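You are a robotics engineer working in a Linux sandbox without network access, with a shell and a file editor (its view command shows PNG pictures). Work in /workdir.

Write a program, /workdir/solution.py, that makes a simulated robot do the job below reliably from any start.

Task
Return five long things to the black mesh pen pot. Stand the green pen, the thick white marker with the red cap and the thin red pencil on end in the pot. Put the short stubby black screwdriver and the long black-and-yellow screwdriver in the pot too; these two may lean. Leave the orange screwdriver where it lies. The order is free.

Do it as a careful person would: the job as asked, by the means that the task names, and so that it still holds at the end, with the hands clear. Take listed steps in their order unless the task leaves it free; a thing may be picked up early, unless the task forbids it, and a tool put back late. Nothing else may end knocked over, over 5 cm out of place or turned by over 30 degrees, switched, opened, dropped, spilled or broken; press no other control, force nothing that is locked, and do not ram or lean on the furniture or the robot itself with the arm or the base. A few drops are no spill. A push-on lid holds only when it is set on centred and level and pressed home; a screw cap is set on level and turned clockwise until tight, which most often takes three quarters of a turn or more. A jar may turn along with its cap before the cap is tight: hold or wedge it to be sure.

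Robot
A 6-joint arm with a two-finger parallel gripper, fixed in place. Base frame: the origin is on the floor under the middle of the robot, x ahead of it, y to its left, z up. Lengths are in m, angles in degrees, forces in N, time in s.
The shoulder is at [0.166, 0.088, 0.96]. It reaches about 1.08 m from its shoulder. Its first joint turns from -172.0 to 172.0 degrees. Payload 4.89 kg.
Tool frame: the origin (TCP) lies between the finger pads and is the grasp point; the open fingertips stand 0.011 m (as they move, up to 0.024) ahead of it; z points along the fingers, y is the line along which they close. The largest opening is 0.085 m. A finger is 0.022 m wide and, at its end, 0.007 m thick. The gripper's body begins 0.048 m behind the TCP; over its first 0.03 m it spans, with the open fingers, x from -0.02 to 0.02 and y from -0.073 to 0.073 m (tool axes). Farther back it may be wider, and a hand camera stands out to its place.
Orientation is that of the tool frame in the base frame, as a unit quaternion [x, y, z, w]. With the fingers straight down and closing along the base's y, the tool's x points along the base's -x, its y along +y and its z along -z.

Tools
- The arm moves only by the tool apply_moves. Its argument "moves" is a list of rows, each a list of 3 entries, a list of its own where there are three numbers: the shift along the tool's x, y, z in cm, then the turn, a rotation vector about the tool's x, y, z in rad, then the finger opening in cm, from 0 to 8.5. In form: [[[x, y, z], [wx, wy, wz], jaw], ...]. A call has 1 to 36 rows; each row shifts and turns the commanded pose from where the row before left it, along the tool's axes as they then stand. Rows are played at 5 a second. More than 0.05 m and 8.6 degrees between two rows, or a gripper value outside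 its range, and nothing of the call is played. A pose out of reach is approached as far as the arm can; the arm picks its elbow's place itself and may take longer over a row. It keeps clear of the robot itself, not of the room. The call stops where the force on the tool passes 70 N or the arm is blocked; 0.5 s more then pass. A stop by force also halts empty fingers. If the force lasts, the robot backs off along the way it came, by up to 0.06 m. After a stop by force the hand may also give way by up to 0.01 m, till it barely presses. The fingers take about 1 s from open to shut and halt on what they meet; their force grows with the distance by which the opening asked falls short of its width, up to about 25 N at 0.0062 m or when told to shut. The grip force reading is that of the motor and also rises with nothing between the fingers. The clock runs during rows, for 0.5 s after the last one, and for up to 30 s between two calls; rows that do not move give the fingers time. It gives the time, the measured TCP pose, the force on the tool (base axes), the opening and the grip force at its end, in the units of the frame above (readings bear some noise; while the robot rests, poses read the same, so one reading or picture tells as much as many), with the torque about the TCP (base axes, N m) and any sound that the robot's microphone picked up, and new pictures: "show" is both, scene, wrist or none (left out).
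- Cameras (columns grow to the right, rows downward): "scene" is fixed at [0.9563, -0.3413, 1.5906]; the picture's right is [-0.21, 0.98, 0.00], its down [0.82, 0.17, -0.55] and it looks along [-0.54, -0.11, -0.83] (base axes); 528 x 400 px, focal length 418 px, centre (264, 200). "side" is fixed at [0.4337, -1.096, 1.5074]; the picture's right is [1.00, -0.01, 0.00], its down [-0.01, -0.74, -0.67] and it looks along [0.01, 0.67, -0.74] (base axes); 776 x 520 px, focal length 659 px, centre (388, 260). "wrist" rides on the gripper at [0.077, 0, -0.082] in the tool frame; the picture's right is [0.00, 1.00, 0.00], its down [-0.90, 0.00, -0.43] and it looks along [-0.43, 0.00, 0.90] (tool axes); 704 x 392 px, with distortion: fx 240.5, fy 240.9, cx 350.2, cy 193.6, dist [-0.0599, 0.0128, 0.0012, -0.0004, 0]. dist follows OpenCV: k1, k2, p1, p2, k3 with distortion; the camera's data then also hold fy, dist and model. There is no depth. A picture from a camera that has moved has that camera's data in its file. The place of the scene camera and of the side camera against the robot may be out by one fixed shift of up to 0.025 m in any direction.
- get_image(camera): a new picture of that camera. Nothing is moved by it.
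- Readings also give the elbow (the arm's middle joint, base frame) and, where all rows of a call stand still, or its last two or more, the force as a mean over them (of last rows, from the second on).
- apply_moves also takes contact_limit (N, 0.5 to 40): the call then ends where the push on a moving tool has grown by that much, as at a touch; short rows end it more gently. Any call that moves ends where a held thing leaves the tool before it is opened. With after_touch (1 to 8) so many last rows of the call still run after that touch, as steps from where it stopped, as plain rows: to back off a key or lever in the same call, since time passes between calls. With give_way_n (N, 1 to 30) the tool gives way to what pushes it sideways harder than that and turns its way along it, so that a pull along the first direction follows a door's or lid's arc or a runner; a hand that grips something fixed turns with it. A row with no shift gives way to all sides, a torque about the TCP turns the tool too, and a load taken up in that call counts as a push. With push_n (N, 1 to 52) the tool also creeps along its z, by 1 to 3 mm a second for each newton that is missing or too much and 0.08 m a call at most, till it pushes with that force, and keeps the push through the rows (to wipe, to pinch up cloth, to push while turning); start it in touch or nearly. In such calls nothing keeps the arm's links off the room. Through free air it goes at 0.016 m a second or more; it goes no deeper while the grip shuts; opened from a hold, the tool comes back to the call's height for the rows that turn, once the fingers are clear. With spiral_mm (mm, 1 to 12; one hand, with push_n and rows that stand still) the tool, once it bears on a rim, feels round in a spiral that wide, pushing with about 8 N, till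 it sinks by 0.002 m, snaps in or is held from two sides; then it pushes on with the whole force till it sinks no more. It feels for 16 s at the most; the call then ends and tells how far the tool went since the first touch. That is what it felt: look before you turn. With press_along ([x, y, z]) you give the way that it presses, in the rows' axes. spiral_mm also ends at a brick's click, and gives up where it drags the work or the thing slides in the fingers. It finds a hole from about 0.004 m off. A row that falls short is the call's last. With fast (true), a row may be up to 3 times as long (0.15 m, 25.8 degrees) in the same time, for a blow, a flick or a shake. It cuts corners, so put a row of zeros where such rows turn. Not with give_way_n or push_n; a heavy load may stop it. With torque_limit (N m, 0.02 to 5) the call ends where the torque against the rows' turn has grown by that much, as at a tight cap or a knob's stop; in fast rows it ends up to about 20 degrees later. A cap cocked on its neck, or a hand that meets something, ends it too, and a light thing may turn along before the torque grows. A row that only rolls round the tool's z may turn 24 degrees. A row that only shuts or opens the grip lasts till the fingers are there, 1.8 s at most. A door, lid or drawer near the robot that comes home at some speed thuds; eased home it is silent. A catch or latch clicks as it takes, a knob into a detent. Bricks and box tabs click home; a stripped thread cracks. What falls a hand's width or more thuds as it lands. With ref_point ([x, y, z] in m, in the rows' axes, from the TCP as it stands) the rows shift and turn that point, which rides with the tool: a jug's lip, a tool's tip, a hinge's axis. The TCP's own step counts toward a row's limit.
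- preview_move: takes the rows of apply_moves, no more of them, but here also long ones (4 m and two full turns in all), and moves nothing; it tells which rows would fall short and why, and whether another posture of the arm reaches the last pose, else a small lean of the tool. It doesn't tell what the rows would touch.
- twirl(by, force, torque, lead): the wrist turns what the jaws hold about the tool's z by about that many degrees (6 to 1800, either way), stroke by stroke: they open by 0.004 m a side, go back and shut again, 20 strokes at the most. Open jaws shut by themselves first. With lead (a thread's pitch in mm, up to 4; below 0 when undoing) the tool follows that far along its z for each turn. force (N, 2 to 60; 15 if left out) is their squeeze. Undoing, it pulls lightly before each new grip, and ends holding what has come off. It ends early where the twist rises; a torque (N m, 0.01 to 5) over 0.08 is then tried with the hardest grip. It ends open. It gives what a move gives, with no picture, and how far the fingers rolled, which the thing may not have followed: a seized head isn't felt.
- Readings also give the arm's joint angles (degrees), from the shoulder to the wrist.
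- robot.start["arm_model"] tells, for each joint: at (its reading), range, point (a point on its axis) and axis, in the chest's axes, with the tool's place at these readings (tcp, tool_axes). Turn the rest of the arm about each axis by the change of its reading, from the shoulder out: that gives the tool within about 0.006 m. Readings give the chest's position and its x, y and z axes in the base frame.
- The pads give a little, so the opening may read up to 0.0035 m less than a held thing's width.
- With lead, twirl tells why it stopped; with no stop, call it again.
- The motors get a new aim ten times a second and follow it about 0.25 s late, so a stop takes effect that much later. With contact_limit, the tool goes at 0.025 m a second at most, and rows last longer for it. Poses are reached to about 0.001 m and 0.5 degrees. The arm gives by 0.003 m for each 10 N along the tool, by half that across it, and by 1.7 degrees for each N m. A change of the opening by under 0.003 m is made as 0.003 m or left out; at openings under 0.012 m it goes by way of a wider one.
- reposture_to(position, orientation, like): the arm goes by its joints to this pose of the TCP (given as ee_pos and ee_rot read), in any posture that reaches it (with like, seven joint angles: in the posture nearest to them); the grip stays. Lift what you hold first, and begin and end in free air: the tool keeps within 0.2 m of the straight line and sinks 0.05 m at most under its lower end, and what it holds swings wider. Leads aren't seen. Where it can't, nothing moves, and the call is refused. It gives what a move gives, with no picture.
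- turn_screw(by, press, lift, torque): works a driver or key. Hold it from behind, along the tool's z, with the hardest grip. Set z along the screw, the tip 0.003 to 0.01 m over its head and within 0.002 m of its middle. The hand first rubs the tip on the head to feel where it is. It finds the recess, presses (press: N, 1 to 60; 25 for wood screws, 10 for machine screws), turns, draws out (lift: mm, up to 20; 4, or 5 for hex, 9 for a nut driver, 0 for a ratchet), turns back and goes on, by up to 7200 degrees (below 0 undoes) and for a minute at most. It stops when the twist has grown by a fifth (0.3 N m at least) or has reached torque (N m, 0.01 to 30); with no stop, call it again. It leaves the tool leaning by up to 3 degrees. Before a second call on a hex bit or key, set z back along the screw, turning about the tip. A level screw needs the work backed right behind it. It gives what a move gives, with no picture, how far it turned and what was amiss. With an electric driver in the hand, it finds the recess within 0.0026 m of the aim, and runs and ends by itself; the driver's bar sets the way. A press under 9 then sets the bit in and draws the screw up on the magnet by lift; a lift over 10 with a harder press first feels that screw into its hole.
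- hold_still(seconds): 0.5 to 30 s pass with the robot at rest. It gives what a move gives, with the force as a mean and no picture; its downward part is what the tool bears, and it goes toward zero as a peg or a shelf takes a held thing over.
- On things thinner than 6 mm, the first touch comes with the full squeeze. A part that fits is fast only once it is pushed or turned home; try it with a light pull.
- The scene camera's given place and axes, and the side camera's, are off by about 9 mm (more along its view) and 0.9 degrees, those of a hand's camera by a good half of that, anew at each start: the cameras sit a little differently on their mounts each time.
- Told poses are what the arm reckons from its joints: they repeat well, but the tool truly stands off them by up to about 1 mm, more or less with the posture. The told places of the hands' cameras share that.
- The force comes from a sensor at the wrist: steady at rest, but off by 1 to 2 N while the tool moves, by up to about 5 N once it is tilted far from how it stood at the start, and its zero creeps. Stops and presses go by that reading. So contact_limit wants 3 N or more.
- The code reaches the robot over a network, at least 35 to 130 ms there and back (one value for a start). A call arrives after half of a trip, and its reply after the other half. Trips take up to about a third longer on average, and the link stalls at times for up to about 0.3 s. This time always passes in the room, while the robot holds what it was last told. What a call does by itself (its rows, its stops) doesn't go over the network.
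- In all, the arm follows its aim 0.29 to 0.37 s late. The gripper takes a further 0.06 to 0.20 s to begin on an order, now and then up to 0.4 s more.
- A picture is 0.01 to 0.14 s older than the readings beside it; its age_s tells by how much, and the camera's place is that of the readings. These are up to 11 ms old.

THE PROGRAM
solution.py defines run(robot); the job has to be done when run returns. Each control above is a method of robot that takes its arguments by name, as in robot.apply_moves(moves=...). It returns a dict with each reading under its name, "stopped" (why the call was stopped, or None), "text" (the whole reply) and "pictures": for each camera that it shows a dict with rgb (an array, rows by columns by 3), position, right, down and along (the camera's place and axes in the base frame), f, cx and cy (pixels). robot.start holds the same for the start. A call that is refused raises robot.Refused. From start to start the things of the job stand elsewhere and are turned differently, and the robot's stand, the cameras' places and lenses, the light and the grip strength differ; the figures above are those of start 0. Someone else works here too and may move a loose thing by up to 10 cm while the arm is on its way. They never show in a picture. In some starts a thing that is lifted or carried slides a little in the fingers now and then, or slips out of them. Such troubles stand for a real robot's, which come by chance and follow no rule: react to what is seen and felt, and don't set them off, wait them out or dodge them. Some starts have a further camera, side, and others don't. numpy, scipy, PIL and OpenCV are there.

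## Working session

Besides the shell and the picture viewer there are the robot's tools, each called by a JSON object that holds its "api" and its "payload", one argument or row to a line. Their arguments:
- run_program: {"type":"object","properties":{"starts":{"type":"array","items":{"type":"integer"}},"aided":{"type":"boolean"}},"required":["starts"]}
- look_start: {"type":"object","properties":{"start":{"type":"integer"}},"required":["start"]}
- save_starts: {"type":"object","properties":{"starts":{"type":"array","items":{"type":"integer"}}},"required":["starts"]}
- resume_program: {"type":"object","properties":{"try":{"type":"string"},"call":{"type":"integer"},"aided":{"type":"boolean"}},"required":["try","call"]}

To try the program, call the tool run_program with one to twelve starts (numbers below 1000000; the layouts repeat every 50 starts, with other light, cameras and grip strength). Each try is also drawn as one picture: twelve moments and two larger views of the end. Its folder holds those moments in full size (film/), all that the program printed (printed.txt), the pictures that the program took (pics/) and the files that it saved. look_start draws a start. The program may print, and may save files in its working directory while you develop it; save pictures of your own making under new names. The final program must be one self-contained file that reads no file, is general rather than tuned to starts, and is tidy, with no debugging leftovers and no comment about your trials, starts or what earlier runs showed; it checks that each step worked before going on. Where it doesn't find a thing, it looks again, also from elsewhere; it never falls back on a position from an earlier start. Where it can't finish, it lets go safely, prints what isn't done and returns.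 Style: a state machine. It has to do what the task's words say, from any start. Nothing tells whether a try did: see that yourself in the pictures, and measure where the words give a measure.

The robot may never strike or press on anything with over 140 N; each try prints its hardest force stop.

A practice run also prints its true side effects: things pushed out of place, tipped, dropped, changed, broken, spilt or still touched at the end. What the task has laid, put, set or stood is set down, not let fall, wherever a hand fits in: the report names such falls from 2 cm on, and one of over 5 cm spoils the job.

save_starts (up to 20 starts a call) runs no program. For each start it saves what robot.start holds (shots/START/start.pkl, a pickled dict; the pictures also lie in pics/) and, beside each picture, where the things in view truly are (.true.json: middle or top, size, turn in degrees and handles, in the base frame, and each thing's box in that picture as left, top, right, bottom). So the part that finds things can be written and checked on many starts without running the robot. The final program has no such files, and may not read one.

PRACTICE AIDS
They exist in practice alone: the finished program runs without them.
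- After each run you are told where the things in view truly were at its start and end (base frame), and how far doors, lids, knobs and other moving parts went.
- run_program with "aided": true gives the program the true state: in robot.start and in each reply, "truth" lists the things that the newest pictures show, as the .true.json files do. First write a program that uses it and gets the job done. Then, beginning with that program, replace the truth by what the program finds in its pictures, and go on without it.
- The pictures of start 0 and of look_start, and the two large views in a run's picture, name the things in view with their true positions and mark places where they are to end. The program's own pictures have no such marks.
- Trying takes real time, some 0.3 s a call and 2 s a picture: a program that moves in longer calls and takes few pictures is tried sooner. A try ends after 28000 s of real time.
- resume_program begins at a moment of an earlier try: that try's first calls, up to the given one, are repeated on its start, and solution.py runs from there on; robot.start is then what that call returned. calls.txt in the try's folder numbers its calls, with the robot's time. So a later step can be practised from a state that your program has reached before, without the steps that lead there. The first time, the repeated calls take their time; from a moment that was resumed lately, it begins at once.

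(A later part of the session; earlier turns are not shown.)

```bash
cd /workdir && cat src/d_arm.py src/e_room.py src/f_plan.py
```

```text
# ---------------------------------------------------------------- the arm

class Kinematics:
    """Closed-form model of the six-joint arm, elbow up and wrist unflipped."""

    def __init__(self, start):
        model = start["arm_model"]
        chest = np.array(start["chest position"])
        point = np.array(model["point"]) + chest
        axis = np.array(model["axis"])
        side = axis[1]

        def across(v, direction):
            return np.linalg.norm(v - direction * (v @ direction))

        self.base = point[0]
        self.shoulder_offset = (point[1] - point[0]) @ side
        self.wrist_offset = (point[5] - point[0]) @ side
        self.upper_arm = across(point[3] - point[1], side)
        self.forearm = across(point[4] - point[3], side)
        self.wrist = across(point[6] - point[5], axis[6])
        self.hand = (np.array(model["tcp"]) + chest - point[5]) @ axis[6]
        self.limits = np.delete(np.array(model["range"]), 2, axis=0) * DEG

    def joints(self, pose):
        """Joint angles for a pose, or None if it is out of reach or near a limit."""
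        z = pose.R[:, 2]
        centre = pose.p - self.hand * z - self.base
        radius = math.hypot(centre[0], centre[1])
        if radius < self.wrist_offset + 0.1:
            return None
        q1 = bearing(centre) - math.asin(self.wrist_offset / radius)
        out, side = heading(q1), heading(q1 + math.pi / 2)
        link = unit(np.cross(z, side))
        target = centre - self.wrist * link
        r, h = target @ out, target[2]
        bend = (r * r + h * h - self.upper_arm ** 2 - self.forearm ** 2) / (2 * self.upper_arm * self.forearm)
        if abs(bend) > 0.985 or abs(z @ side) > 0.94:
            return None
        q3 = math.acos(bend)
        q2 = math.atan2(r, h) - math.atan2(self.forearm * math.sin(q3), self.upper_arm + self.forearm * bend)
        q = np.array([q1, q2, q3, q2 + q3 - math.atan2(-link[2], link @ out), math.acos(z @ side),
                      math.atan2(link @ pose.R[:, 1], -link @ pose.R[:, 0])])
        inside = np.all(q > self.limits[:, 0] + DEG) and np.all(q < self.limits[:, 1] - DEG)
        return q if inside else None

    def forward(self, q):
        """The tool's pose, and the arm's links as rows of (x, y, z, radius)."""
        out, side = heading(q[0]), heading(q[0] + math.pi / 2)
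        elbow = self.base + self.upper_arm * (math.sin(q[1]) * out + math.cos(q[1]) * UP)
        wrist = elbow + self.forearm * (math.sin(q[1] + q[2]) * out + math.cos(q[1] + q[2]) * UP)
        pitch = q[1] + q[2] - q[3]
        link = math.cos(pitch) * out - math.sin(pitch) * UP
        z = math.cos(q[4]) * side + math.sin(q[4]) * np.cross(side, link)
        x = -math.cos(q[5]) * link - math.sin(q[5]) * np.cross(z, link)
        knuckle = wrist + self.wrist_offset * side
        centre = knuckle + self.wrist * link
        balls = [elbow + self.shoulder_offset * side, *np.linspace(elbow, wrist, 9)[:-1],
                 wrist - 0.02 * side, wrist + 0.06 * side, knuckle - 0.02 * link, knuckle + 0.05 * link,
                 centre - 0.02 * z, centre + 0.03 * z, centre + 0.07 * z]
        radii = [0.065] * 3 + [0.05] * 6 + [0.058] * 5 + [0.048] * 2
        return Pose(centre + self.hand * z, axes_from(z, x)), np.column_stack([balls, radii])


class Trouble(Exception):
    """A step didn't go as planned."""


class Arm:
    """Plays paths of tool poses on the robot and keeps its latest readings."""

    def __init__(self, robot):
        self.robot = robot
        self.kin = Kinematics(robot.start)
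        self.opening = WIDE_OPEN
        self.held = None  # what is in the fingers, in the tool frame
        self.read(robot.start)

    def read(self, reply):
        self.pose = Pose(np.array(reply["ee_pos"]), Rotation.from_quat(reply["ee_rot"]).as_matrix())
        self.gap = reply["finger_gap"]
        self.q = np.delete(np.array(reply["joint angles"]), 2) * DEG

    def load(self):
        """Spheres of the hand and of what it holds, in the tool frame."""
        if self.held is None:
            return hand_spheres(self.opening)
        return np.vstack([hand_spheres(self.gap), self.held.spheres()])

    def follow(self, path, touch=None):
        """One row for each pose of the path. With touch, in N, it ends at a push that hard and returns True."""
        options = {"contact_limit": touch} if touch else {}
        for first in range(0, len(path), 36):
            rows, last = [], self.pose
            for pose in path[first:first + 36]:
                rows.append([(last.local(pose.p) * 100).tolist(), turn_between(last.R, pose.R).tolist(),
                             self.opening * 100])
                last = pose
            reply = self.robot.apply_moves(moves=rows, **options)
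            self.read(reply)
            if touch and "as much as was asked" in (reply["stopped"] or ""):
                return True
            if reply["stopped"]:
                raise Trouble(reply["stopped"])
            distance, angle = self.pose.apart(last)
            if distance > 0.012 or angle > 5 * DEG:
                raise Trouble("the arm fell short of where it was sent")
        return False

    def straight(self, goal, step=0.025, touch=None):
        distance, angle = self.pose.apart(goal)
        count = max(1, math.ceil(distance / step), math.ceil(angle / (200 * step * DEG)))
        return self.follow([self.pose.towards(goal, (i + 1) / count) for i in range(count)], touch)

    def set_opening(self, opening):
        self.opening = min(opening, WIDE_OPEN)
        self.read(self.robot.apply_moves(moves=[[[0, 0, 0], [0, 0, 0], self.opening * 100]]))


# ---------------------------------------------------------------- the room

CLUTTER_HEIGHT = 0.04  # what else lies about near the job is no taller
RAISED = 0.11
STRAY = 0.1  # someone else may have moved a thing this far
STAND_MIDDLE, STAND_HALF, STAND_DROP = np.array([0.025, 0.0]), np.array([0.155, 0.18]), 0.163
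MAST, MAST_RADIUS = np.array([-0.088, -0.13]), 0.055  # the robot's own mast, with the berth that the arm gives it


def place_spheres(spheres, pose):
    return np.column_stack([pose.apply(spheres[:, :3]), spheres[:, 3]])


def gap_between(a, b):
    """Least distance between two sets of spheres."""
    return float((np.linalg.norm(a[:, None, :3] - b[None, :, :3], axis=2) - a[:, None, 3] - b[None, :, 3]).min())


class Room:
    """What is known to stand where, and how clear of it a pose keeps."""

    def __init__(self, kin):
        self.kin = kin
        self.bench = BENCH_HEIGHT
        self.pot = None  # middle of its underside
        self.lying = {}
        self.potted = {}
        self.last_seen = {}

    def note_lying(self, rod):
        self.lying[rod.kind] = self.last_seen[rod.kind] = rod

    def note_pot(self, place):
        for rod in self.potted.values():
            rod.centre = rod.centre + place - self.pot
        self.pot = place

    def pot_gap(self, spheres, hollow=False):
        if self.pot is None:
            return 1.0
        local = spheres[:, :3] - self.pot
        radius = np.hypot(local[:, 0], local[:, 1])
        sideways = np.maximum(radius - POT_RADIUS, POT_BORE - radius if hollow else 0)
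        return float((np.hypot(np.maximum(sideways, 0), np.maximum(local[:, 2] - POT_HEIGHT, 0)) - spheres[:, 3]).min())

    def things_gap(self, spheres, skip=None):
        rods = [rod for kind, rod in {**self.lying, **self.potted}.items() if kind is not skip]
        return min([gap_between(spheres, rod.spheres()) for rod in rods], default=1.0)

    def stand_gap(self, spheres):
        beside = np.linalg.norm(np.maximum(abs(spheres[:, :2] - STAND_MIDDLE) - STAND_HALF, 0), axis=1)
        plate = np.hypot(beside, np.maximum(spheres[:, 2] - (self.kin.base[2] - STAND_DROP), 0))
        local = spheres[:, :3] - self.kin.base
        column = np.hypot(np.hypot(local[:, 0], local[:, 1]), np.maximum(local[:, 2], 0)) - 0.08
        return float((np.minimum(plate, column) - spheres[:, 3]).min())

    def clears_mast(self, q):
        links = self.kin.forward(q)[1]
        return (np.linalg.norm(links[:, :2] - MAST, axis=1) - links[:, 3]).min() > MAST_RADIUS

    def arm_fits(self, pose):
        q = self.kin.joints(pose)
        if q is None:
            return False
        links = self.kin.forward(q)[1]
        return bool((links[:, 2] - links[:, 3]).min() > self.bench + CLUTTER_HEIGHT and self.stand_gap(links) > 0.025
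                    and self.clears_mast(q) and min(self.pot_gap(links), self.things_gap(links)) > 0.015)

    def hand_gap(self, pose, opening, skip=None, hollow=False):
        hand = place_spheres(hand_spheres(opening), pose)
        return min(self.pot_gap(hand, hollow), self.things_gap(hand, skip))

    def pot_top(self):
        return max([self.bench + POT_HEIGHT] + [rod.spheres()[:, 2].max() for rod in self.potted.values()])

    def headroom(self, spheres):
        """How far these spheres are above where anything could be in their way."""
        near = True if self.pot is None else (np.linalg.norm(spheres[:, :2] - self.pot[:2], axis=1) - spheres[:, 3]
                                              < POT_RADIUS + STRAY)
        floor = np.where(near, self.pot_top() + 0.02, self.bench + CLUTTER_HEIGHT + 0.02)
        return float((spheres[:, 2] - spheres[:, 3] - floor).min())

    def above(self, pose, load):
        """The pose straight above this one from which the hand can swing away."""
        return pose.shifted(max(RAISED, -self.headroom(place_spheres(load, pose))) * UP)

    def postures_between(self, start, goal):
        """The wrist turns evenly, while the tool keeps as near to the straight line as it can."""
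        even = np.linspace(start, goal, int(abs(goal - start).max() / (3 * DEG)) + 2)
        poses = [self.kin.forward(q)[0] for q in even]
        direct = np.linspace(poses[0].p, poses[-1].p, len(even))
        for share in (1, 0.5):
            line = [self.kin.joints(pose.shifted(share * (p - pose.p))) for pose, p in zip(poses, direct)]
            if all(q is not None and self.clears_mast(q) for q in line) and abs(np.diff(line, axis=0)).max() < 9 * DEG:
                return np.array(line)
        return even

    def swing(self, start, goal, load):
        """A path between two postures, arched over whatever is in the way.

        load holds the spheres of the hand and of what it carries. The path comes in rows of a playable size.
        """
        line = self.postures_between(start, goal)
        count = len(line)
        by_shoulder = np.clip(line[:, 1:2] / (30 * DEG), 0, 1)  # an upright upper arm leaves it to the elbow
        rise = by_shoulder * [0, -1, 0, -1, 0, 0] + (1 - by_shoulder) * [0, 0, -1, -1, 0, 0]
        need = np.zeros(count)
        for i, q in enumerate(line):
            for need[i] in np.arange(0, 40, 1.0) * DEG:
                pose, links = self.kin.forward(q + need[i] * rise[i])
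                spheres = np.vstack([links, place_spheres(load, pose)])
                if self.headroom(spheres) >= 0 and self.stand_gap(spheres) > 0.02:
                    break
        steps = abs(np.arange(count)[:, None] - np.arange(count))
        arch = np.maximum((need - 0.7 * DEG * steps).max(axis=1), 0)
        corners = np.vstack([start, line + arch[:, None] * rise, goal])
        path, last = [], self.kin.forward(start)[0]
        for a, b in zip(corners, corners[1:]):
            for q in np.linspace(a, b, int(abs(b - a).max() / (0.4 * DEG)) + 2)[1:]:
                pose = self.kin.forward(q)[0]
                distance, angle = last.apart(pose)
                if distance > 0.03 or angle > 6.5 * DEG:
                    path.append(pose)
                    last = pose
        return path + [self.kin.forward(goal)[0]]


# ---------------------------------------------------------------- planning

HOVER = 0.04  # the last look at a lying thing is taken this far above its grip
TIP_CLEARANCE = 1.2 * MM
HAND_MARGIN = 5 * MM


@dataclass
class Grip:
    """A way to take a lying thing. The fingers slope towards one of its ends, and the camera looks over it."""
    kind: Kind
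    end: int
    place: float
    slant: float
    potting: bool  # that end can go into the pot; else the thing can only be moved

    @property
    def width(self):
        return 2 * float(self.kind.radius(self.place + np.array([-12, 0, 12]) * MM).max())

    @property
    def opening(self):
        return self.width + 0.018

    def pose(self, rod, bench):
        along, c, s = heading(bearing(self.end * rod.axis)), math.cos(self.slant), math.sin(self.slant)
        R = axes_from(c * along - s * UP, s * along + c * UP)
        tips = np.append(rod.at(self.place)[:2], bench + TIP_CLEARANCE + FINGER_HALF_WIDTH * c)
        return Pose(tips - fingertip_reach(self.width) * R[:, 2], R)

    def fits(self, room, rod):
        """Whether the arm gets down to this grip and up again without meeting anything."""
        pose = self.pose(rod, room.bench)
        top = room.above(pose, np.vstack([hand_spheres(self.opening), rod.seen_from(pose).spheres()]))
        return (all(room.arm_fits(pose.towards(top, share)) for share in (0, 0.5, 1))
                and all(room.hand_gap(pose.towards(top, share), self.opening, self.kind) > HAND_MARGIN
                        for share in np.linspace(0, 1, 12)))


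def potting_grips(kind):
    return [Grip(kind, end, place * MM, slant * DEG, True) for slant in kind.slants for end, place in kind.grips]


def moving_grips(kind):
    return [Grip(kind, end, kind.balance * MM, slant * DEG, False) for slant in (90, 75, 60, 45) for end in (1, -1)]


def pose_holding(held, place, point, axis, closing):
    """The tool's pose that puts this place of the held thing at a point, with its axis and the pads set so."""
    R = axes_from(axis, closing) @ axes_from(held.axis, np.array([0.0, 1.0, 0.0])).T
    return Pose(point - R @ held.at(place), R)


def plan_lay(room, rod, grip):
    """Where to lay a thing, carried in this grip, so that it can then be taken for the pot."""
    kind = rod.kind
    ends = np.array([-1, 1]) * kind.half
    corners = np.vstack([seen.at([-seen.kind.half, seen.kind.half]) for seen in room.last_seen.values()])
    free = cv2.convexHull(corners[:, :2].astype(np.float32))  # the things came from bare bench
    options = []
    for spot in level_grid(rod.centre - 0.24, rod.centre + 0.25, 0, 0.03).reshape(-1, 3):
        for swivel in np.arange(-180, 180, 15) * DEG:
            laid = kind.lying(spot, bearing(rod.axis) + swivel, room.bench)
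            outside = sum(max(0.02 - cv2.pointPolygonTest(free, end[:2].tolist(), True), 0) for end in laid.at(ends))
            options.append((np.linalg.norm(laid.centre - rod.centre) + 0.03 * abs(swivel) + 5 * outside, laid))
    options.sort(key=lambda option: option[0])
    best = [other for other in potting_grips(kind) if other.slant == kind.slants[0] * DEG]
    for _, laid in options[:2500]:
        if room.things_gap(laid.spheres(), kind) < 0.03 or room.pot_gap(laid.spheres()) < 0.05:
            continue
        askew = [kind.lying(laid.centre, bearing(laid.axis) + error * DEG, room.bench) for error in (-12, 12, 0)]
        if grip.fits(room, laid) and any(all(other.fits(room, lie) for lie in askew) for other in best):
            return laid
    return None


@dataclass
class Slot:
    """A way to stand the held thing in the pot: straight down, then leaning outwards onto the rim."""
    radius: float
    angle: float
    hand: float  # the bearing along which the hand reaches in

    def pose(self, pot, held, end, height):
        """The tool's pose with the thing's foot this far above the pot's bottom."""
        kind, out = held.kind, heading(self.angle)
        spare = POT_BORE - self.radius - float(kind.radius(end * (kind.half - POT_HEIGHT + POT_FLOOR))) - 2 * MM
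        lean = math.atan2(spare, POT_HEIGHT - POT_FLOOR) if kind.half * 2 > POT_HEIGHT else 7 * DEG
        lean *= np.interp(height, [0.006, 0.04], [1, 0])
        entry = min(self.radius, POT_BORE - 0.012 - float(kind.radius(end * (kind.half - 0.01))))
        foot = pot + np.interp(height, [0.055, 0.09], [self.radius, entry]) * out + (POT_FLOOR + height) * UP
        return pose_holding(held, end * kind.half, foot, -end * (math.cos(lean) * UP + math.sin(lean) * out),
                            heading(self.hand + math.pi / 2))


def plan_slot(room, held, grip, gap, blocked):
    """The slot nearest to the thing's own that leaves room for it and for the hand. Slots in blocked have failed."""
    kind = held.kind
    ahead = bearing(room.pot - room.kin.base) - 8 * DEG
    best, lowest = None, math.inf
    for swivel, inward, hand in sorted(itertools.product(range(-180, 180, 15), (0, 6), (0, -20, 20, -40, 40, -60, 60)),
                                       key=lambda option: abs(option[0]) + abs(option[2])):
        slot = Slot((kind.slot[0] - inward) * MM, ahead + (kind.slot[1] + swivel) * DEG, ahead + hand * DEG)
        cost = abs(swivel) / 20 + inward / 3 + abs(hand) / 30
        cost += sum(8 * max(0, 1 - np.linalg.norm(slot.radius * heading(slot.angle) - foot) / 0.02) for foot in blocked)
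        if cost >= lowest:
            continue
        poses = [slot.pose(room.pot, held, grip.end, height) for height in (0, 0.02, 0.04, 0.055, 0.075, 0.095)]
        top = room.above(poses[2], np.vstack([hand_spheres(gap), held.spheres()]))
        back = poses[0].shifted(-0.03 * poses[0].R[:, 2])
        if not all(room.arm_fits(pose) for pose in (poses[0], poses[2], top)):
            continue
        hand_room = [place_spheres(hand_spheres(gap + 0.008), pose) for pose in poses + [back]]
        rim_gap = min(room.pot_gap(spheres, True) for spheres in hand_room)
        hand_gap = min(room.things_gap(spheres, kind) for spheres in hand_room)
        rod_gap = min(room.things_gap(held.moved(pose).spheres(), kind) for pose in poses)
        cost += (2 * max(0, 4 * MM - rim_gap) + max(0, 5 * MM - hand_gap) + max(0, 4 * MM - rod_gap)) / MM
        if cost < lowest and rim_gap > 0:
            best, lowest = slot, cost
    return best
```

```bash
cd /workdir && cat src/g_eyes.py src/h_job.py; cat dev/trace.py dev/mk.sh dev/brief.py dev/ends.py dev/util.py dev/ed.py
```

```text
# ---------------------------------------------------------------- looking about

THING_SEEN = 0.47
STILL_SEEN = 0.38
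POT_SEEN = 0.27
NEARBY = STRAY + 0.04


class Eyes:
    """Takes pictures with the hand camera, and keeps the room up to date from them."""

    def __init__(self, robot, arm, room):
        self.robot, self.arm, self.room = robot, arm, room
        self.lens = arm.pose.local(robot.start["pictures"]["wrist"]["position"])
        self.mount = np.zeros(6)

    def snap(self):
        """A picture from where the hand is. How a held thing sits is read from it, and that thing masked."""
        arm = self.arm
        view = View(self.robot.get_image(camera="wrist")["pictures"]["wrist"], arm.pose, arm.gap).mount(self.mount)
        if arm.held is not None:
            view.cover_rod(arm.held.moved(arm.pose))
        return view

    def swing_to(self, pose):
        goal = self.arm.kin.joints(pose)
        if goal is None:
            raise Trouble("a pose is out of reach")
        self.arm.follow(self.room.swing(self.arm.q, goal, self.arm.load()))

    def look(self, target, distance, twist=0, slant=0):
        """Views (one, or none if the arm can't get there) of a spot, along a bearing and slope given in degrees."""
        outward = bearing(target - self.arm.kin.base)
        for tilt, share in itertools.product(np.arange(slant, 56, 10) * DEG, (1, 0.5, 0)):
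            ahead = heading(outward + share * twist * DEG)
            sight = math.sin(tilt) * ahead - math.cos(tilt) * UP
            R = axes_from(sight, -ahead - math.tan(tilt) * UP) @ turn([0, 8 * DEG, 0])
            pose = Pose(target - distance * sight - R @ self.lens, R)
            pose = pose.shifted(max(0, -self.room.headroom(place_spheres(self.arm.load(), pose))) * UP)
            if self.room.arm_fits(pose):
                self.swing_to(pose)
                return [self.snap()]
        return []

    def look_round(self, centre, radius, count, distance=0.36, slant=0):
        """Views of spots on a circle."""
        first = bearing(centre - self.arm.kin.base) + math.pi / count
        spots = centre + radius * heading(first + np.arange(count) * math.tau / count)
        return [view for i, spot in enumerate(spots) for view in self.look(spot, distance, (-45, 45)[i % 2], slant)]

    def from_afar(self, kinds):
        """Rough places of these coloured things, and the bench's middle, from the fixed cameras."""
        views = [View(self.robot.get_image(camera=name)["pictures"][name])
                 for name in self.robot.start["pictures"] if name != "wrist"]
        aim = views[0].on_level(np.array([[0.0, 0.0, 1.0]]), self.room.bench)[0]
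        places = []
        for kind in kinds:
            fits = [rod for view in views for rod in find_lying(kind, [view], self.room.bench, aim, 0.6)[:1]]
            places += [rod.centre for rod in sorted(fits, key=lambda rod: -rod.score)[:1] if rod.score > THING_SEEN]
        return places, aim

    def locate(self, kind, views, around, radius, ruled_out=()):
        """Look for a lying thing in these views. Returns whether it was found."""
        room = self.room
        for rod in find_lying(kind, views, room.bench, around, radius):
            free = room.pot_gap(rod.spheres()) > -8 * MM and room.things_gap(rod.spheres(), kind) > -8 * MM
            if rod.score > THING_SEEN and free and all(rod.apart(wrong) > 0.03 for wrong in ruled_out):
                room.note_lying(rod)
                return True
        return False

    def track(self, rod, views):
        """Find a lying thing again, where it was or nearby. Returns whether it was found."""
        again = fit_lying(rod, views)
        found = self.locate(rod.kind, views, rod.centre, NEARBY)
        if again.apart(rod) < 0.012 and again.score > (self.room.lying[rod.kind].score - 0.05 if found else STILL_SEEN):
            self.room.note_lying(again)
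            return True
        return found

    def locate_pot(self, views, around, radius):
        place, score = find_pot(views, self.room.bench, around, radius)
        if score > POT_SEEN:
            self.room.note_pot(place)
        return score > POT_SEEN

    def check_pot(self, views):
        """Whether the pot shows where it was last seen; its place is refined if so."""
        place, score = fit_pot(self.room.pot, views)
        if score > POT_SEEN:
            self.room.note_pot(place)
        return score > POT_SEEN


# ---------------------------------------------------------------- the job

MAX_TRIES = 8
MAX_TROUBLES = 25


class Job:
    """The state machine. Each state is a method that returns the next state, or None at the end."""

    def __init__(self, robot):
        self.robot = robot
        self.arm = Arm(robot)
        self.room = Room(self.arm.kin)
        self.eyes = Eyes(robot, self.arm, self.room)
        self.centre = None  # of the part of the bench where the job is
        self.kind = self.grip = self.slot = self.laid = None
        self.tries = {kind: 0 for kind in KINDS}
        self.ruled_out = []  # lookalikes of the thing in hand
        self.blocked = []  # feet in the pot, from its middle, that didn't reach the bottom

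    def run(self):
        state, troubles = self.survey, 0
        while state is not None:
            try:
                state = state()
            except (Trouble, self.robot.Refused) as trouble:
                print(f"{state.__name__}: {trouble}")
                troubles += 1
                state = self.recover if troubles < MAX_TROUBLES else None
        for kind in KINDS:
            if kind not in self.room.potted:
                print(f"Not done: the {kind.name} is not in the pot.")

    def survey(self):
        """Look the bench over, calibrate the hand camera on its mottled top, and find the pot and the things."""
        room, eyes = self.room, self.eyes
        places, aim = eyes.from_afar([kind for kind in KINDS if kind.bands])
        self.centre = (np.min(places, axis=0) + np.max(places, axis=0)) / 2 if len(places) > 2 else aim
        self.centre[2] = room.bench
        views = eyes.look_round(self.centre, 0.25, 6)
        for twist, slant in ((-80, 30), (0, 0), (80, 30)):
            views += eyes.look(self.centre, 0.3, twist, slant)
        eyes.mount, room.bench = calibrate(views, room.bench)
        eyes.locate_pot(views, self.centre, 0.52)
        for kind in reversed(KINDS):
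            eyes.locate(kind, views, self.centre, 0.55)
        return self.choose

    def choose(self):
        todo = [kind for kind in KINDS if kind not in self.room.potted and self.tries[kind] < MAX_TRIES]
        if self.centre is None:
            return self.survey
        if self.room.pot is None:
            return self.search_pot
        if not todo:
            return None
        if todo[0] is not self.kind:
            self.kind, self.ruled_out = todo[0], []
        self.tries[self.kind] += 1
        return self.approach if self.kind in self.room.lying else self.search

    def sweeps(self, hints):
        """Ever wider looks: yields the views, and the middle and radius of what they show."""
        for spot in hints:
            spot = np.append(spot[:2], self.room.bench)
            yield self.eyes.look_round(spot, 0.06, 2, 0.32), spot, 0.3
        yield self.eyes.look_round(self.centre, 0.25, 7), self.centre, 0.55
        yield self.eyes.look_round(self.centre, 0.42, 10, 0.45, 20), self.centre, 0.7

    def search_pot(self):
        hints = [] if self.room.pot is None else [self.room.pot]
        if any(self.eyes.locate_pot(*sweep) for sweep in self.sweeps(hints)):
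            return self.choose if self.arm.held is None else self.carry
        print("The pen pot is nowhere to be seen.")
        self.tries = dict.fromkeys(KINDS, MAX_TRIES)
        return None if self.arm.held is None else self.put_back

    def search(self):
        kind, room = self.kind, self.room
        hints = [room.last_seen[kind].centre] if kind in room.last_seen else []
        hints += self.eyes.from_afar([kind])[0] if kind.bands else []
        if any(self.eyes.locate(kind, *sweep, self.ruled_out) for sweep in self.sweeps(hints)):
            return self.approach
        print(f"The {kind.name} is nowhere to be seen.")
        self.tries[kind] += MAX_TRIES // 3
        self.ruled_out = []
        return self.choose

    def plan_grip(self):
        """Choose a grip for the pot if there is one, else one to lay the thing better; the present one if it fits."""
        room, rod = self.room, self.room.lying[self.kind]
        grips = [grip for grip in potting_grips(self.kind) if grip.fits(room, rod)]
        if not grips:
            for grip in moving_grips(self.kind):
                self.laid = grip.fits(room, rod) and plan_lay(room, rod, grip)
                if self.laid:
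                    grips = [grip]
                    break
        if not grips:
            raise Trouble(f"there is no way to take the {self.kind.name}")
        at_hand = [grip for grip in grips if self.arm.pose.apart(grip.pose(rod, room.bench))[1] < 8 * DEG]
        self.grip = (at_hand + grips)[0]
        return self.grip.pose(rod, room.bench)

    def approach(self):
        """Come down over the thing in two steps, finding it anew at each."""
        arm, room, kind = self.arm, self.room, self.kind
        pose = self.plan_grip()
        arm.opening = self.grip.opening
        self.eyes.swing_to(room.above(pose, arm.load()))
        for rise in (HOVER, 0):
            before, view = room.lying.pop(kind), self.eyes.snap()
            if not self.eyes.track(before, [view]):
                self.ruled_out += [before] if rise else []
                raise Trouble(f"the {kind.name} is not where it was seen")
            pose = self.plan_grip()
            distance, angle = arm.pose.apart(Pose(np.append(pose.p[:2], arm.pose.p[2]), pose.R))
            if distance > 0.015 or angle > 12 * DEG:
                arm.straight(room.above(arm.pose, arm.load()) if rise == 0 else arm.pose)
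                return self.choose
            arm.straight(Pose(np.append(pose.p[:2], arm.pose.p[2]), pose.R))
            if rise and arm.straight(pose.shifted(rise * UP), touch=6):
                raise Trouble("the hand met something on its way down")
        return self.take

    def take(self):
        """Feel for the bench with the fingertips, shut them just above it and lift."""
        arm, room, kind = self.arm, self.room, self.kind
        pose = self.grip.pose(room.lying[kind], room.bench)
        if arm.straight(pose.shifted(6 * MM * UP), touch=5):
            raise Trouble("a finger met something on its way down")
        if arm.straight(pose.shifted(-6 * MM * UP), step=MM, touch=3):
            pose = pose.shifted(max(arm.pose.p[2] + 1.5 * MM - pose.p[2], -3 * MM) * UP)
        arm.straight(pose)
        arm.set_opening(0)
        if not self.gripping():
            raise Trouble(f"the fingers missed the {kind.name}")
        seen = room.lying.pop(kind).seen_from(arm.pose)
        arm.held = Rod(kind, seen.centre * [1, 0, 1], unit(seen.axis * [1, 0, 1]))
        self.ruled_out, self.blocked = [], []
        arm.straight(room.above(arm.pose, arm.load()))
        self.eyes.snap()
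        return self.carry if self.grip.potting else self.lay

    def gripping(self):
        return max(2 * MM, self.grip.width / 2 - 2 * MM) < self.arm.gap < self.grip.width + 6 * MM

    def put_back(self):
        self.laid = self.room.last_seen[self.kind]
        return self.lay

    def lay(self):
        """Set the held thing down on the bench."""
        arm, room, laid = self.arm, self.room, self.laid
        pose = pose_holding(arm.held, 0, laid.centre, laid.axis, np.cross(self.grip.end * laid.axis, UP))
        self.eyes.swing_to(room.above(pose, arm.load()))
        if not arm.straight(pose.shifted(0.008 * UP), touch=5):
            arm.straight(pose.shifted(-0.008 * UP), step=MM, touch=3)
        arm.straight(arm.pose.shifted(MM * UP))
        self.let_go()
        room.note_lying(laid)
        arm.straight(room.above(arm.pose, arm.load()))
        return self.choose

    def let_go(self):
        gap = self.arm.gap
        for spare in (4 * MM, 10 * MM):
            self.arm.set_opening(gap + spare)
        self.arm.held = None

    def carry(self):
        """Bring the thing to the pot, find the pot anew and choose a free part of it."""
        arm, room = self.arm, self.room
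        views = self.eyes.look(room.pot + 0.06 * heading(bearing(room.pot - arm.kin.base) + math.pi / 2), 0.3)
        if not self.eyes.locate_pot(views, room.pot, NEARBY):
            return self.search_pot
        self.slot = plan_slot(room, arm.held, self.grip, arm.gap, self.blocked)
        if self.slot is None or len(self.blocked) > 3:
            print(f"The {self.kind.name} doesn't go into the pot as it is held.")
            return self.put_back
        return self.insert

    def slot_pose(self, height):
        return self.slot.pose(self.room.pot, self.arm.held, self.grip.end, height)

    def insert(self):
        """Lower the thing till its foot meets the pot's bottom, checking on the pot above the rim and at the end."""
        arm, room, eyes = self.arm, self.room, self.eyes
        eyes.swing_to(room.above(self.slot_pose(0.04), arm.load()))
        met = arm.straight(self.slot_pose(POT_HEIGHT + 0.012), touch=5)
        if not met and eyes.check_pot([eyes.snap()]):
            arm.straight(self.slot_pose(POT_HEIGHT + 0.008))
            if not arm.follow([self.slot_pose(height) for height in np.linspace(0.095, 0.006, 14)], touch=4):
                arm.straight(self.slot_pose(-0.012), MM, touch=3)
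            foot = arm.held.moved(arm.pose).at(self.grip.end * self.kind.half)
            if foot[2] - room.bench - POT_FLOOR < 0.012 and eyes.check_pot([eyes.snap()]):
                return self.release
        self.blocked.append(self.slot.radius * heading(self.slot.angle))
        self.draw_out()
        return self.carry

    def draw_out(self):
        arm = self.arm
        arm.straight(self.room.above(arm.pose, arm.load()))

    def release(self):
        arm, room = self.arm, self.room
        arm.straight(arm.pose.shifted(0.7 * MM * UP))
        room.potted[self.kind] = arm.held.moved(arm.pose)
        self.let_go()
        arm.straight(arm.pose.shifted(-0.045 * arm.pose.R[:, 2]), 0.01)
        self.draw_out()
        return self.verify

    def verify(self):
        """Look into the pot from two sides. What doesn't show there is still to do."""
        room, eyes = self.room, self.eyes
        views = [view for twist in (-50, 50) for view in eyes.look(room.pot + 0.07 * UP, 0.24, twist, 25)]
        if not eyes.locate_pot(views, room.pot, NEARBY):
            return self.search_pot
        for kind, rod in list(room.potted.items()):
            room.potted[kind] = fit_potted(rod, views, room.pot)
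        return self.choose

    def recover(self):
        """Get the hand clear after a step went wrong."""
        arm, room = self.arm, self.room
        if arm.held is not None and not self.gripping():
            room.last_seen[self.kind] = self.kind.lying(arm.held.moved(arm.pose).centre, 0, room.bench)
            arm.held = None
        if arm.held is None and self.grip is not None:
            arm.set_opening(self.grip.opening)
        if room.headroom(place_spheres(arm.load(), arm.pose)) < 0:
            self.draw_out()
        if arm.held is None:
            return self.choose
        self.tries[self.kind] += 1
        return self.carry if self.grip.potting and self.tries[self.kind] < MAX_TRIES else self.put_back


def run(robot):
    Job(robot).run()


# ---- development tracing (not part of the final program)
import pickle, time, traceback
TN={'stubby screwdriver':'stubby screwdriver','marker':'marker pen','pen':'pen','pencil':'pencil','long screwdriver':'flat screwdriver'}
SHORT={STUBBY:'stub',MARKER:'mark',PEN:'pen',PENCIL:'pncl',DRIVER:'drvr'}
class Spy:
    def __init__(s,robot): s.r=robot; s.T={t['name']:t for t in robot.start.get('truth',[])}; s.fresh=set(); s.t=0; s.n=0; s.log=[]; s.state=''
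    def __getattr__(s,k): return getattr(s.r,k)
    def apply_moves(s,**k):
        s.n+=1; r=s.r.apply_moves(**k); s.t=r['time']
        if r['stopped'] and 'contact_limit' in k: s.touch(r)
        if r.get('sound'): s.say('SOUND %s'%r['sound'])
        return r
    def get_image(s,**k):
        s.n+=1; r=s.r.get_image(**k); s.fresh={t['name'] for t in r.get('truth',[])}; s.T.update({t['name']:t for t in r.get('truth',[])}); s.pic=r['pictures'][k['camera']]; return r
    def say(s,x): LOGF.write('%4d %5.0f %-8s %s\n'%(s.n,s.t,s.state,x)); LOGF.flush()
def true_lean(t):
    L=t['size'][0]; d=min(t['size'][1:]); h=t['foot_top_z'][1]-t['foot_top_z'][0]
    th=np.arange(3,90,0.5)*DEG; th=th[th>math.atan2(d,L)]; return th[np.argmin(abs(L*np.cos(th)+d*np.sin(th)-h))]/DEG
def run(robot):
    global LOGF
    LOGF=open('trace.txt','w'); spy=Spy(robot); job=Job(spy); room=job.room; eyes=job.eyes; arm=job.arm
    def err(rod):
        t=spy.T.get(TN[rod.kind.name])
        if t is None or t['name'] not in spy.fresh: return ''
        e=(rod.centre-t['centre'])*1000; side=unit(np.cross(UP,rod.axis))
        return 'err %.0f %.0f %.0f yaw %.0f'%(e@rod.axis,e@side,e@np.cross(rod.axis,side),(bearing(rod.axis)/DEG-t['yaw']+180)%360-180)
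    def touch(r):
        pose=Pose(np.array(r['ee_pos']),Rotation.from_quat(r['ee_rot']).as_matrix())
        if spy.state=='insert': spy.say('  touch foot %s F %s'%(np.round((arm.held.moved(pose).at(job.grip.end*job.kind.half)-room.pot-POT_FLOOR*UP)*1000),r['contact_force']))
        elif spy.state=='take' and job.kind in room.lying: spy.say('  touch dz %.1f F %s'%((pose.p[2]-job.grip.pose(room.lying[job.kind],room.bench).p[2])*1000,r['contact_force']))
        else: spy.say('  touch z %.0f F %s'%((pose.p[2]-room.bench)*1000,r['contact_force']))
    spy.touch=touch
    def wrap_state(name):
        f=getattr(job,name)
        def g():
            spy.state=name
            try: n=f()
            except Exception as e:
                spy.say('TROUBLE %s %r gap %.1f at %s'%(job.kind and SHORT[job.kind],e,arm.gap*1000,arm.pose.p.round(3))); raise
            if name=='survey': spy.say('bench %.4f mount %s'%(room.bench,np.round(eyes.mount*1000,1)))
            if name=='approach': spy.say('%s end %d slant %.0f potting %d -> %s'%(SHORT[job.kind],job.grip.end,job.grip.slant/DEG,job.grip.potting,n.__name__))
            if name=='take': spy.say('gap %.1f'%(arm.gap*1000))
            if name=='carry' and job.slot:
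                ah=bearing(room.pot-arm.kin.base)-8*DEG; spy.say('slot r %.0f az %.0f hand %.0f -> %s'%(job.slot.radius*1000,(job.slot.angle-ah)/DEG,(job.slot.hand-ah)/DEG,n.__name__))
            if name=='insert': spy.say('-> %s'%n.__name__)
            if name=='verify':
                ah=bearing(room.pot-arm.kin.base)-8*DEG
                for k,r in room.potted.items():
                    t=spy.T.get(TN[k.name]); spy.say('  %s %.2f lean %.0f az %.0f %s %s'%(SHORT[k],r.score,r.lean()/DEG,((bearing(r.axis*np.sign(r.axis[2]))-ah)/DEG+180)%360-180,err(r),'true %.0f'%true_lean(t) if t else ''))
            return n
        g.__name__=name; setattr(job,name,g)
    for name in STATES: wrap_state(name)
    f_loc=eyes.locate
    def locate(kind,views,around,radius,*a):
        ok=f_loc(kind,views,around,radius,*a); r=room.lying.get(kind)
        spy.say('locate %s %s'%(SHORT[kind],'%.2f %s %s'%(r.score,r.centre[:2].round(3),err(r)) if ok else 'NO %s'%[round(x.score,2) for x in find_lying(kind,views,room.bench,around,radius)[:3]]))
        t=spy.T.get(TN[kind.name])
        if CHEAT and kind is STUBBY and t and t['name'] in spy.fresh|{spy.state=='survey' and t['name']}:
            r=kind.lying(t['centre'],t['yaw']*DEG,room.bench)
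            if np.linalg.norm((r.centre-around)[:2])<radius: room.note_lying(r); return True
        return ok
    eyes.locate=locate
    f_tr=eyes.track
    def track(rod,views):
        ok=f_tr(rod,views); r=room.lying.get(rod.kind); t=spy.T.get(TN[rod.kind.name])
        if CHEAT and rod.kind is STUBBY and t and t['name'] in spy.fresh: room.note_lying(STUBBY.lying(t['centre'],t['yaw']*DEG,room.bench)); return True
        return ok
    eyes.track=track
    g_=globals(); f_fit=g_['fit_pot']; last=[]
    def fit_pot2(*a): r=f_fit(*a); last.append(r); return r
    g_['fit_pot']=fit_pot2
    for nm in ('locate_pot','check_pot'):
        def h(*a,f=getattr(eyes,nm),nm=nm):
            last.clear(); ok=f(*a); p,sc=max(last,key=lambda r:r[1]); t=spy.T.get('pen pot')
            spy.say('%s %s %.2f %s'%(nm,'ok' if ok else 'NO',sc,'err %s'%np.round((p-t['centre'])[:2]*1000) if t else p[:2].round(3)))
            if CHEAT and not ok and nm=='check_pot' and t: return np.linalg.norm((room.pot-t['centre'])[:2])<0.012
            return ok
        setattr(eyes,nm,h)
    f_snap=eyes.snap
    def snap():
        before=arm.held; v=f_snap()
        spy.log.append(dict(n=spy.n,state=spy.state,kind=job.kind and job.kind.name,jpg=cv2.imencode('.png',spy.pic['rgb'][:,:,::-1])[1],pic={k:x for k,x in spy.pic.items() if k!='rgb'},p=arm.pose.p,R=arm.pose.R,gap=arm.gap,truth={k:spy.T[k] for k in spy.fresh},
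            before=before and (before.centre,before.axis),held=arm.held and (arm.held.centre,arm.held.axis),pot=room.pot,potted={k.name:(r.centre,r.axis) for k,r in room.potted.items()},end=job.grip and job.grip.end))
        if before is not None:
            h=arm.held; t=spy.T.get(TN[h.kind.name]); d=(arm.pose.local(t['centre'])-h.centre)*1000 if t else np.zeros(3)
            spy.say('held %.2f slide %.1f swivel %.1f true off %.0f %.0f'%(h.score,(h.centre-before.centre)@h.axis*1000,np.cross(before.axis,h.axis)[1]/DEG,d@h.axis,d@np.cross([0,1,0],h.axis)))
        return v
    eyes.snap=snap
    try: job.run()
    except Exception: spy.say(traceback.format_exc()); raise
    finally:
        if SAVE: pickle.dump(dict(log=spy.log,mount=eyes.mount,bench=room.bench),open('log.pkl','wb'))
SAVE=True
CHEAT=True
STATES=[n for n in 'survey choose search_pot search approach take lay put_back carry insert release verify recover straighten finish'.split() if hasattr(Job,n)]
cd /workdir; cat src/*.py dev/trace.py > solution.py; python3 -c "import ast;ast.parse(open('/workdir/solution.py').read())"
import sys,re,glob
for run in sys.argv[1:]:
  for f in sorted(glob.glob(f'/workdir/runs/{run}*/trace.txt')):
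    L=open(f).read().split('\n'); print('==',f.split('/')[-2],L[-2][:11])
    for i,l in enumerate(L):
        if re.search('TROUBLE| NO |SOUND|Traceback|Error|-> (carry|put_back|choose|search_pot)',l) and not l[11:].startswith('take'+' '*5+'gap'):
            if 'insert   -> carry' in l: print(L[i-1][:110] if 'touch' in L[i-1] else '',end='\n' if 'touch' in L[i-1] else '')
            print(re.sub(r"Trouble\(|; the commanded pose is now the measured one|stopped in ",'',l)[:125])
exec(open('/workdir/dev/util.py').read())
ims=[]
for run in sys.argv[1:]:
  for f in sorted(glob.glob(f'/workdir/runs/{run}*/log.pkl')):
    D=pickle.load(open(f,'rb')); ls=[l for l in D['log'] if l['state'] in('verify','finish')][-2:]
    for l in ls:
        v=view_of(l,D); c=v.project(l['pot']+0.1*UP); x,y=int(np.clip(c[0]-100,0,504)),int(np.clip(c[1]-125,0,162))
        ims.append(label(np.clip(v.rgb[y:y+230,x:x+200,::-1]*1.3,0,255).astype(np.uint8).copy(),f.split('/')[-2][4:]))
sheet(ims,6)
exec(open('/workdir/dev/load.py').read())
def load_log(run):
    D=pickle.load(open(f'/workdir/runs/{run}/log.pkl','rb')); return D
def view_of(l,D):
    rgb=cv2.imdecode(l['jpg'],1)[:,:,::-1]
    v=View(dict(l['pic'],rgb=rgb),Pose(l['p'],l['R']),l['gap']).mount(D['mount']); v.rgb=rgb; return v
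KN={k.name:k for k in KINDS}
def true_rod(kind,t,bench):
    return kind.lying(t['centre'],t['yaw']*DEG,bench)
def outline(v,rod):
    pl=np.linspace(-rod.kind.half,rod.kind.half,96); side=unit(np.cross(rod.axis,v.camera.p-rod.centre))
    r=rod.kind.radius(pl)[:,None]
    return v.project(np.vstack([rod.at(pl)+r*side,(rod.at(pl)-r*side)[::-1]]))
def crop(v,rods,size=260,pad=1.25,gain=1.0,cols=((0,255,0),(0,0,255),(255,128,0))):
    os_=[outline(v,r) for r in rods]; a=np.vstack(os_); c=(a.min(0)+a.max(0))/2; h=max((a.max(0)-a.min(0)).max()/2*pad,20)
    s=size/(2*h); M=np.array([[s,0,size/2-s*c[0]],[0,s,size/2-s*c[1]]],float)
    im=cv2.warpAffine(np.ascontiguousarray(v.rgb[:,:,::-1]),M,(size,size),flags=cv2.INTER_CUBIC)
    im=np.clip(im*float(gain),0,255).astype(np.uint8)
    for o,col in zip(os_,cols):
        if col is not None: cv2.polylines(im,[((o*s+M[:,2])*16).astype(np.int32)],True,col,1,cv2.LINE_AA,4)
    return im
def sheet(ims,n,path='/workdir/dev/a.png'):
    ims=list(ims)
    while len(ims)%n: ims.append(ims[0]*0)
    cv2.imwrite(path,np.vstack([np.hstack(ims[i:i+n]) for i in range(0,len(ims),n)]))
def label(im,t,y=14): cv2.putText(im,str(t),(3,y),0,0.45,(0,255,255),1); return im
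def strip(v,rod,L=0.11,W=0.018,res=0.2*MM,gain=1.3):
    s,w=np.meshgrid(np.arange(-L,L,res),np.arange(-W,W,res)); side=unit(np.cross(rod.axis,v.camera.p-rod.centre))
    px=v.project(rod.at(s)+w[...,None]*side)
    im=cv2.remap(np.ascontiguousarray(v.rgb[:,:,::-1]),px,None,cv2.INTER_CUBIC); im=np.clip(im*float(gain),0,255).astype(np.uint8)
    for x in range(-100,101,10): cv2.line(im,(int((x*MM+L)/res),0),(int((x*MM+L)/res),8 if x%50 else 16),(0,255,255),1)
    return im
def all_logs(pats=('012','013')):
    for p in pats:
        for f in sorted(glob.glob(f'/workdir/runs/{p}*/log.pkl')): yield f.split('/')[-2],pickle.load(open(f,'rb'))
def sub(f,a,b):
    f='/workdir/'+f; s=open(f).read(); assert s.count(a)==1,(f,s.count(a),a); open(f,'w').write(s.replace(a,b))
```

```bash
cd /workdir && grep -h "verify " runs/013_start*/trace.txt | grep -v locate | awk '{k=$4; s[k]=s[k]" "$5} END{for(k in s) print k, s[k]}'; cat dev/t_slide.py; cat dev/load.py; sed -n 1,70p runs/013_start3/trace.txt
```

```text
pen  0.48 0.48 0.45 0.45 0.46 0.26 0.49 0.47 0.32 0.45 0.45 0.31 0.55 0.58 0.48 0.43 0.40 0.37
stub  0.74 0.70 0.73 0.64 0.65 0.83 0.83 0.83 0.78 0.78 0.77 0.65 0.69 0.74 0.67 0.75 0.77 0.76 0.79 0.82 0.74 0.73 0.70 0.66 0.67 0.76 0.76 0.76 0.81 0.70
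drvr  0.32 0.37 0.41 0.40 0.38 0.38
pncl  0.39 0.39 0.48 0.30 0.44 0.39 0.46 0.37 0.44 0.42 0.54 0.49
mark  0.60 0.60 0.60 0.61 0.63 0.60 0.48 0.58 0.64 0.61 0.59 0.54 0.61 0.60 0.47 0.56 0.58 0.55 0.55 0.49 0.52 0.52 0.49 0.23
exec(open('/workdir/dev/util.py').read())
for run in sys.argv[1:]:
    D=load_log(run); line=''
    for l in D['log']:
        if l['held'] is None or TN[l['kind']] not in l['truth']: continue
        tool=Pose(l['p'],l['R']); c=tool.local(l['truth'][TN[l['kind']]]['centre'])
        if l['state']=='take':
            if line: print(line)
            c0=c; ax=l['before'][1]; sd=np.cross([0,1,0],ax); line='%s %d %s:'%(run,l['n'],l['kind'][:6]); c0=l['before'][0]
        d=(c-c0)*1000; line+=' (%.0f %.0f)'%(d@ax,d@sd)
    print(line)
import glob,pickle,json,sys,time
import numpy as np
for _f in sorted(glob.glob('/workdir/src/*.py')): exec(compile(open(_f).read(),_f,'exec'))
TN={'stubby screwdriver':'stubby screwdriver','marker':'marker pen','pen':'pen','pencil':'pencil','long screwdriver':'flat screwdriver'}
def truth_of(i):
    T={}
    for f in glob.glob(f'/workdir/shots/{i}/pics/*.true.json'):
        for t in json.load(open(f))['things']: T[t['name']]=t
    return T
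def start_of(i): return pickle.load(open(f'/workdir/shots/{i}/start.pkl','rb'))
  20    35 survey   locate_pot ok 0.51 err [1. 2.]
  20    35 survey   locate drvr 0.63 [0.534 0.357] err -6 -1 -2 yaw -1
  20    35 survey   locate pncl 0.64 [0.382 0.556] err 1 -0 1 yaw 1
  20    35 survey   locate pen 0.66 [0.345 0.724] err 1 2 1 yaw -0
  20    35 survey   locate mark 0.87 [0.423 0.432] err 1 3 1 yaw 0
  20    35 survey   locate stub 0.69 [0.651 0.389] err 1 4 -0 yaw -7
  20    35 survey   bench 0.7510 mount [ 4.4 -4.1  1.  -3.3 -3.4 -3.8]
  22    48 approach locate stub 0.83 [0.65  0.391] err -1 5 -1 yaw -6
  25    52 approach locate stub 0.73 [0.646 0.396] err -7 6 -1 yaw -7
  26    54 approach stub end -1 slant 35 potting 1 -> take
  28    59 take       touch dz -1.5 F [0.0, 0.3, -1.3]
  32    62 take     held 0.00 slide 0.0 swivel 0.0 true off -0 -2
  32    62 take     gap 6.1
  34    66 carry    held 0.00 slide 0.0 swivel 0.0 true off 0 -2
  34    66 carry    locate_pot ok 0.46 err [0. 2.]
  34    66 carry    slot r 15 az 40 hand 40 -> insert
  37    71 insert   held 0.00 slide 0.0 swivel 0.0 true off -0 -2
  37    71 insert   check_pot ok 0.37 err [0. 0.]
  40    79 insert     touch foot [ 3. 15.  0.] F [-0.3, 0.0, -0.8]
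  41    79 insert   held 0.00 slide 0.0 swivel 0.0 true off -1 -2
  41    79 insert   check_pot NO 0.00 err [ 0. -2.]
  41    79 insert   -> release
  50    93 verify   locate_pot ok 0.60 err [1. 2.]
  50    93 verify     stub 0.83 lean 2 az 36 err 1 1 -4 yaw -180 true 30
  52    97 approach locate mark 0.85 [0.425 0.433] err 3 3 1 yaw 1
  55   102 approach locate mark 0.81 [0.425 0.433] err 3 3 1 yaw 1
  56   103 approach mark end -1 slant 55 potting 1 -> take
  58   108 take       touch dz -3.0 F [0.6, 0.6, -0.2]
  62   112 take     held 0.00 slide 0.0 swivel 0.0 true off -3 2
  62   112 take     gap 19.9
  64   115 carry    held 0.00 slide 0.0 swivel 0.0 true off -3 1
  64   115 carry    locate_pot ok 0.49 err [1. 3.]
  64   115 carry    slot r 23 az -55 hand 0 -> insert
  67   120 insert   held 0.00 slide 0.0 swivel 0.0 true off -3 1
  67   120 insert   check_pot ok 0.29 err [1. 3.]
  70   128 insert     touch foot [22. -6.  3.] F [-0.6, -0.8, -0.7]
  71   128 insert   held 0.00 slide 0.0 swivel 0.0 true off -3 1
  71   128 insert   check_pot ok 0.43 err [-0.  3.]
  71   128 insert   -> release
  80   141 verify   locate_pot ok 0.52 err [0. 2.]
  80   141 verify     stub 0.83 lean 2 az -21 err 1 5 -1 yaw 123 true 30
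  80   141 verify     mark 0.63 lean 1 az 148 err -0 -3 -0 yaw 99 true 15
  82   147 approach locate pen 0.68 [0.347 0.724] err 1 4 1 yaw 0
  85   152 approach locate pen 0.70 [0.347 0.724] err 1 4 1 yaw -0
  86   153 approach pen end -1 slant 45 potting 1 -> take
  88   158 take       touch dz -2.3 F [-0.3, -0.4, -0.8]
  92   162 take     held 0.00 slide 0.0 swivel 0.0 true off -1 0
  92   162 take     gap 9.2
  94   167 carry    held 0.00 slide 0.0 swivel 0.0 true off 0 1
  94   167 carry    locate_pot ok 0.49 err [1. 2.]
  94   167 carry    slot r 18 az -125 hand 0 -> insert
  97   173 insert   held 0.00 slide 0.0 swivel 0.0 true off -1 1
  97   173 insert   check_pot ok 0.48 err [1. 3.]
 100   181 insert     touch foot [  1. -19.   1.] F [-0.7, -1.2, -0.2]
 101   181 insert   held 0.00 slide 0.0 swivel 0.0 true off -0 1
 101   181 insert   check_pot ok 0.46 err [3. 8.]
 101   181 insert   -> release
 110   194 verify   locate_pot ok 0.47 err [1. 2.]
 110   194 verify     stub 0.83 lean 3 az -36 err 0 5 1 yaw 108 true 30
 110   194 verify     mark 0.60 lean 1 az 142 err 1 -3 -0 yaw 138 true 15
 110   194 verify     pen 0.45 lean 7 az -144 err -1 -2 2 yaw -5 true 4
 112   202 approach locate pncl 0.58 [0.38  0.548] err -9 -1 1 yaw -179
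 115   207 approach locate pncl 0.56 [0.38  0.547] err -10 -2 1 yaw -179
 116   208 approach pncl end -1 slant 45 potting 1 -> take
 118   212 take       touch dz -2.6 F [-0.8, -1.0, -0.3]
 122   216 take     held 0.00 slide 0.0 swivel 0.0 true off -2 1
 122   216 take     gap 7.6
 124   222 carry    held 0.00 slide 0.0 swivel 0.0 true off -2 1
 124   222 carry    locate_pot ok 0.39 err [0. 3.]
 124   222 carry    slot r 18 az 135 hand 0 -> insert
```

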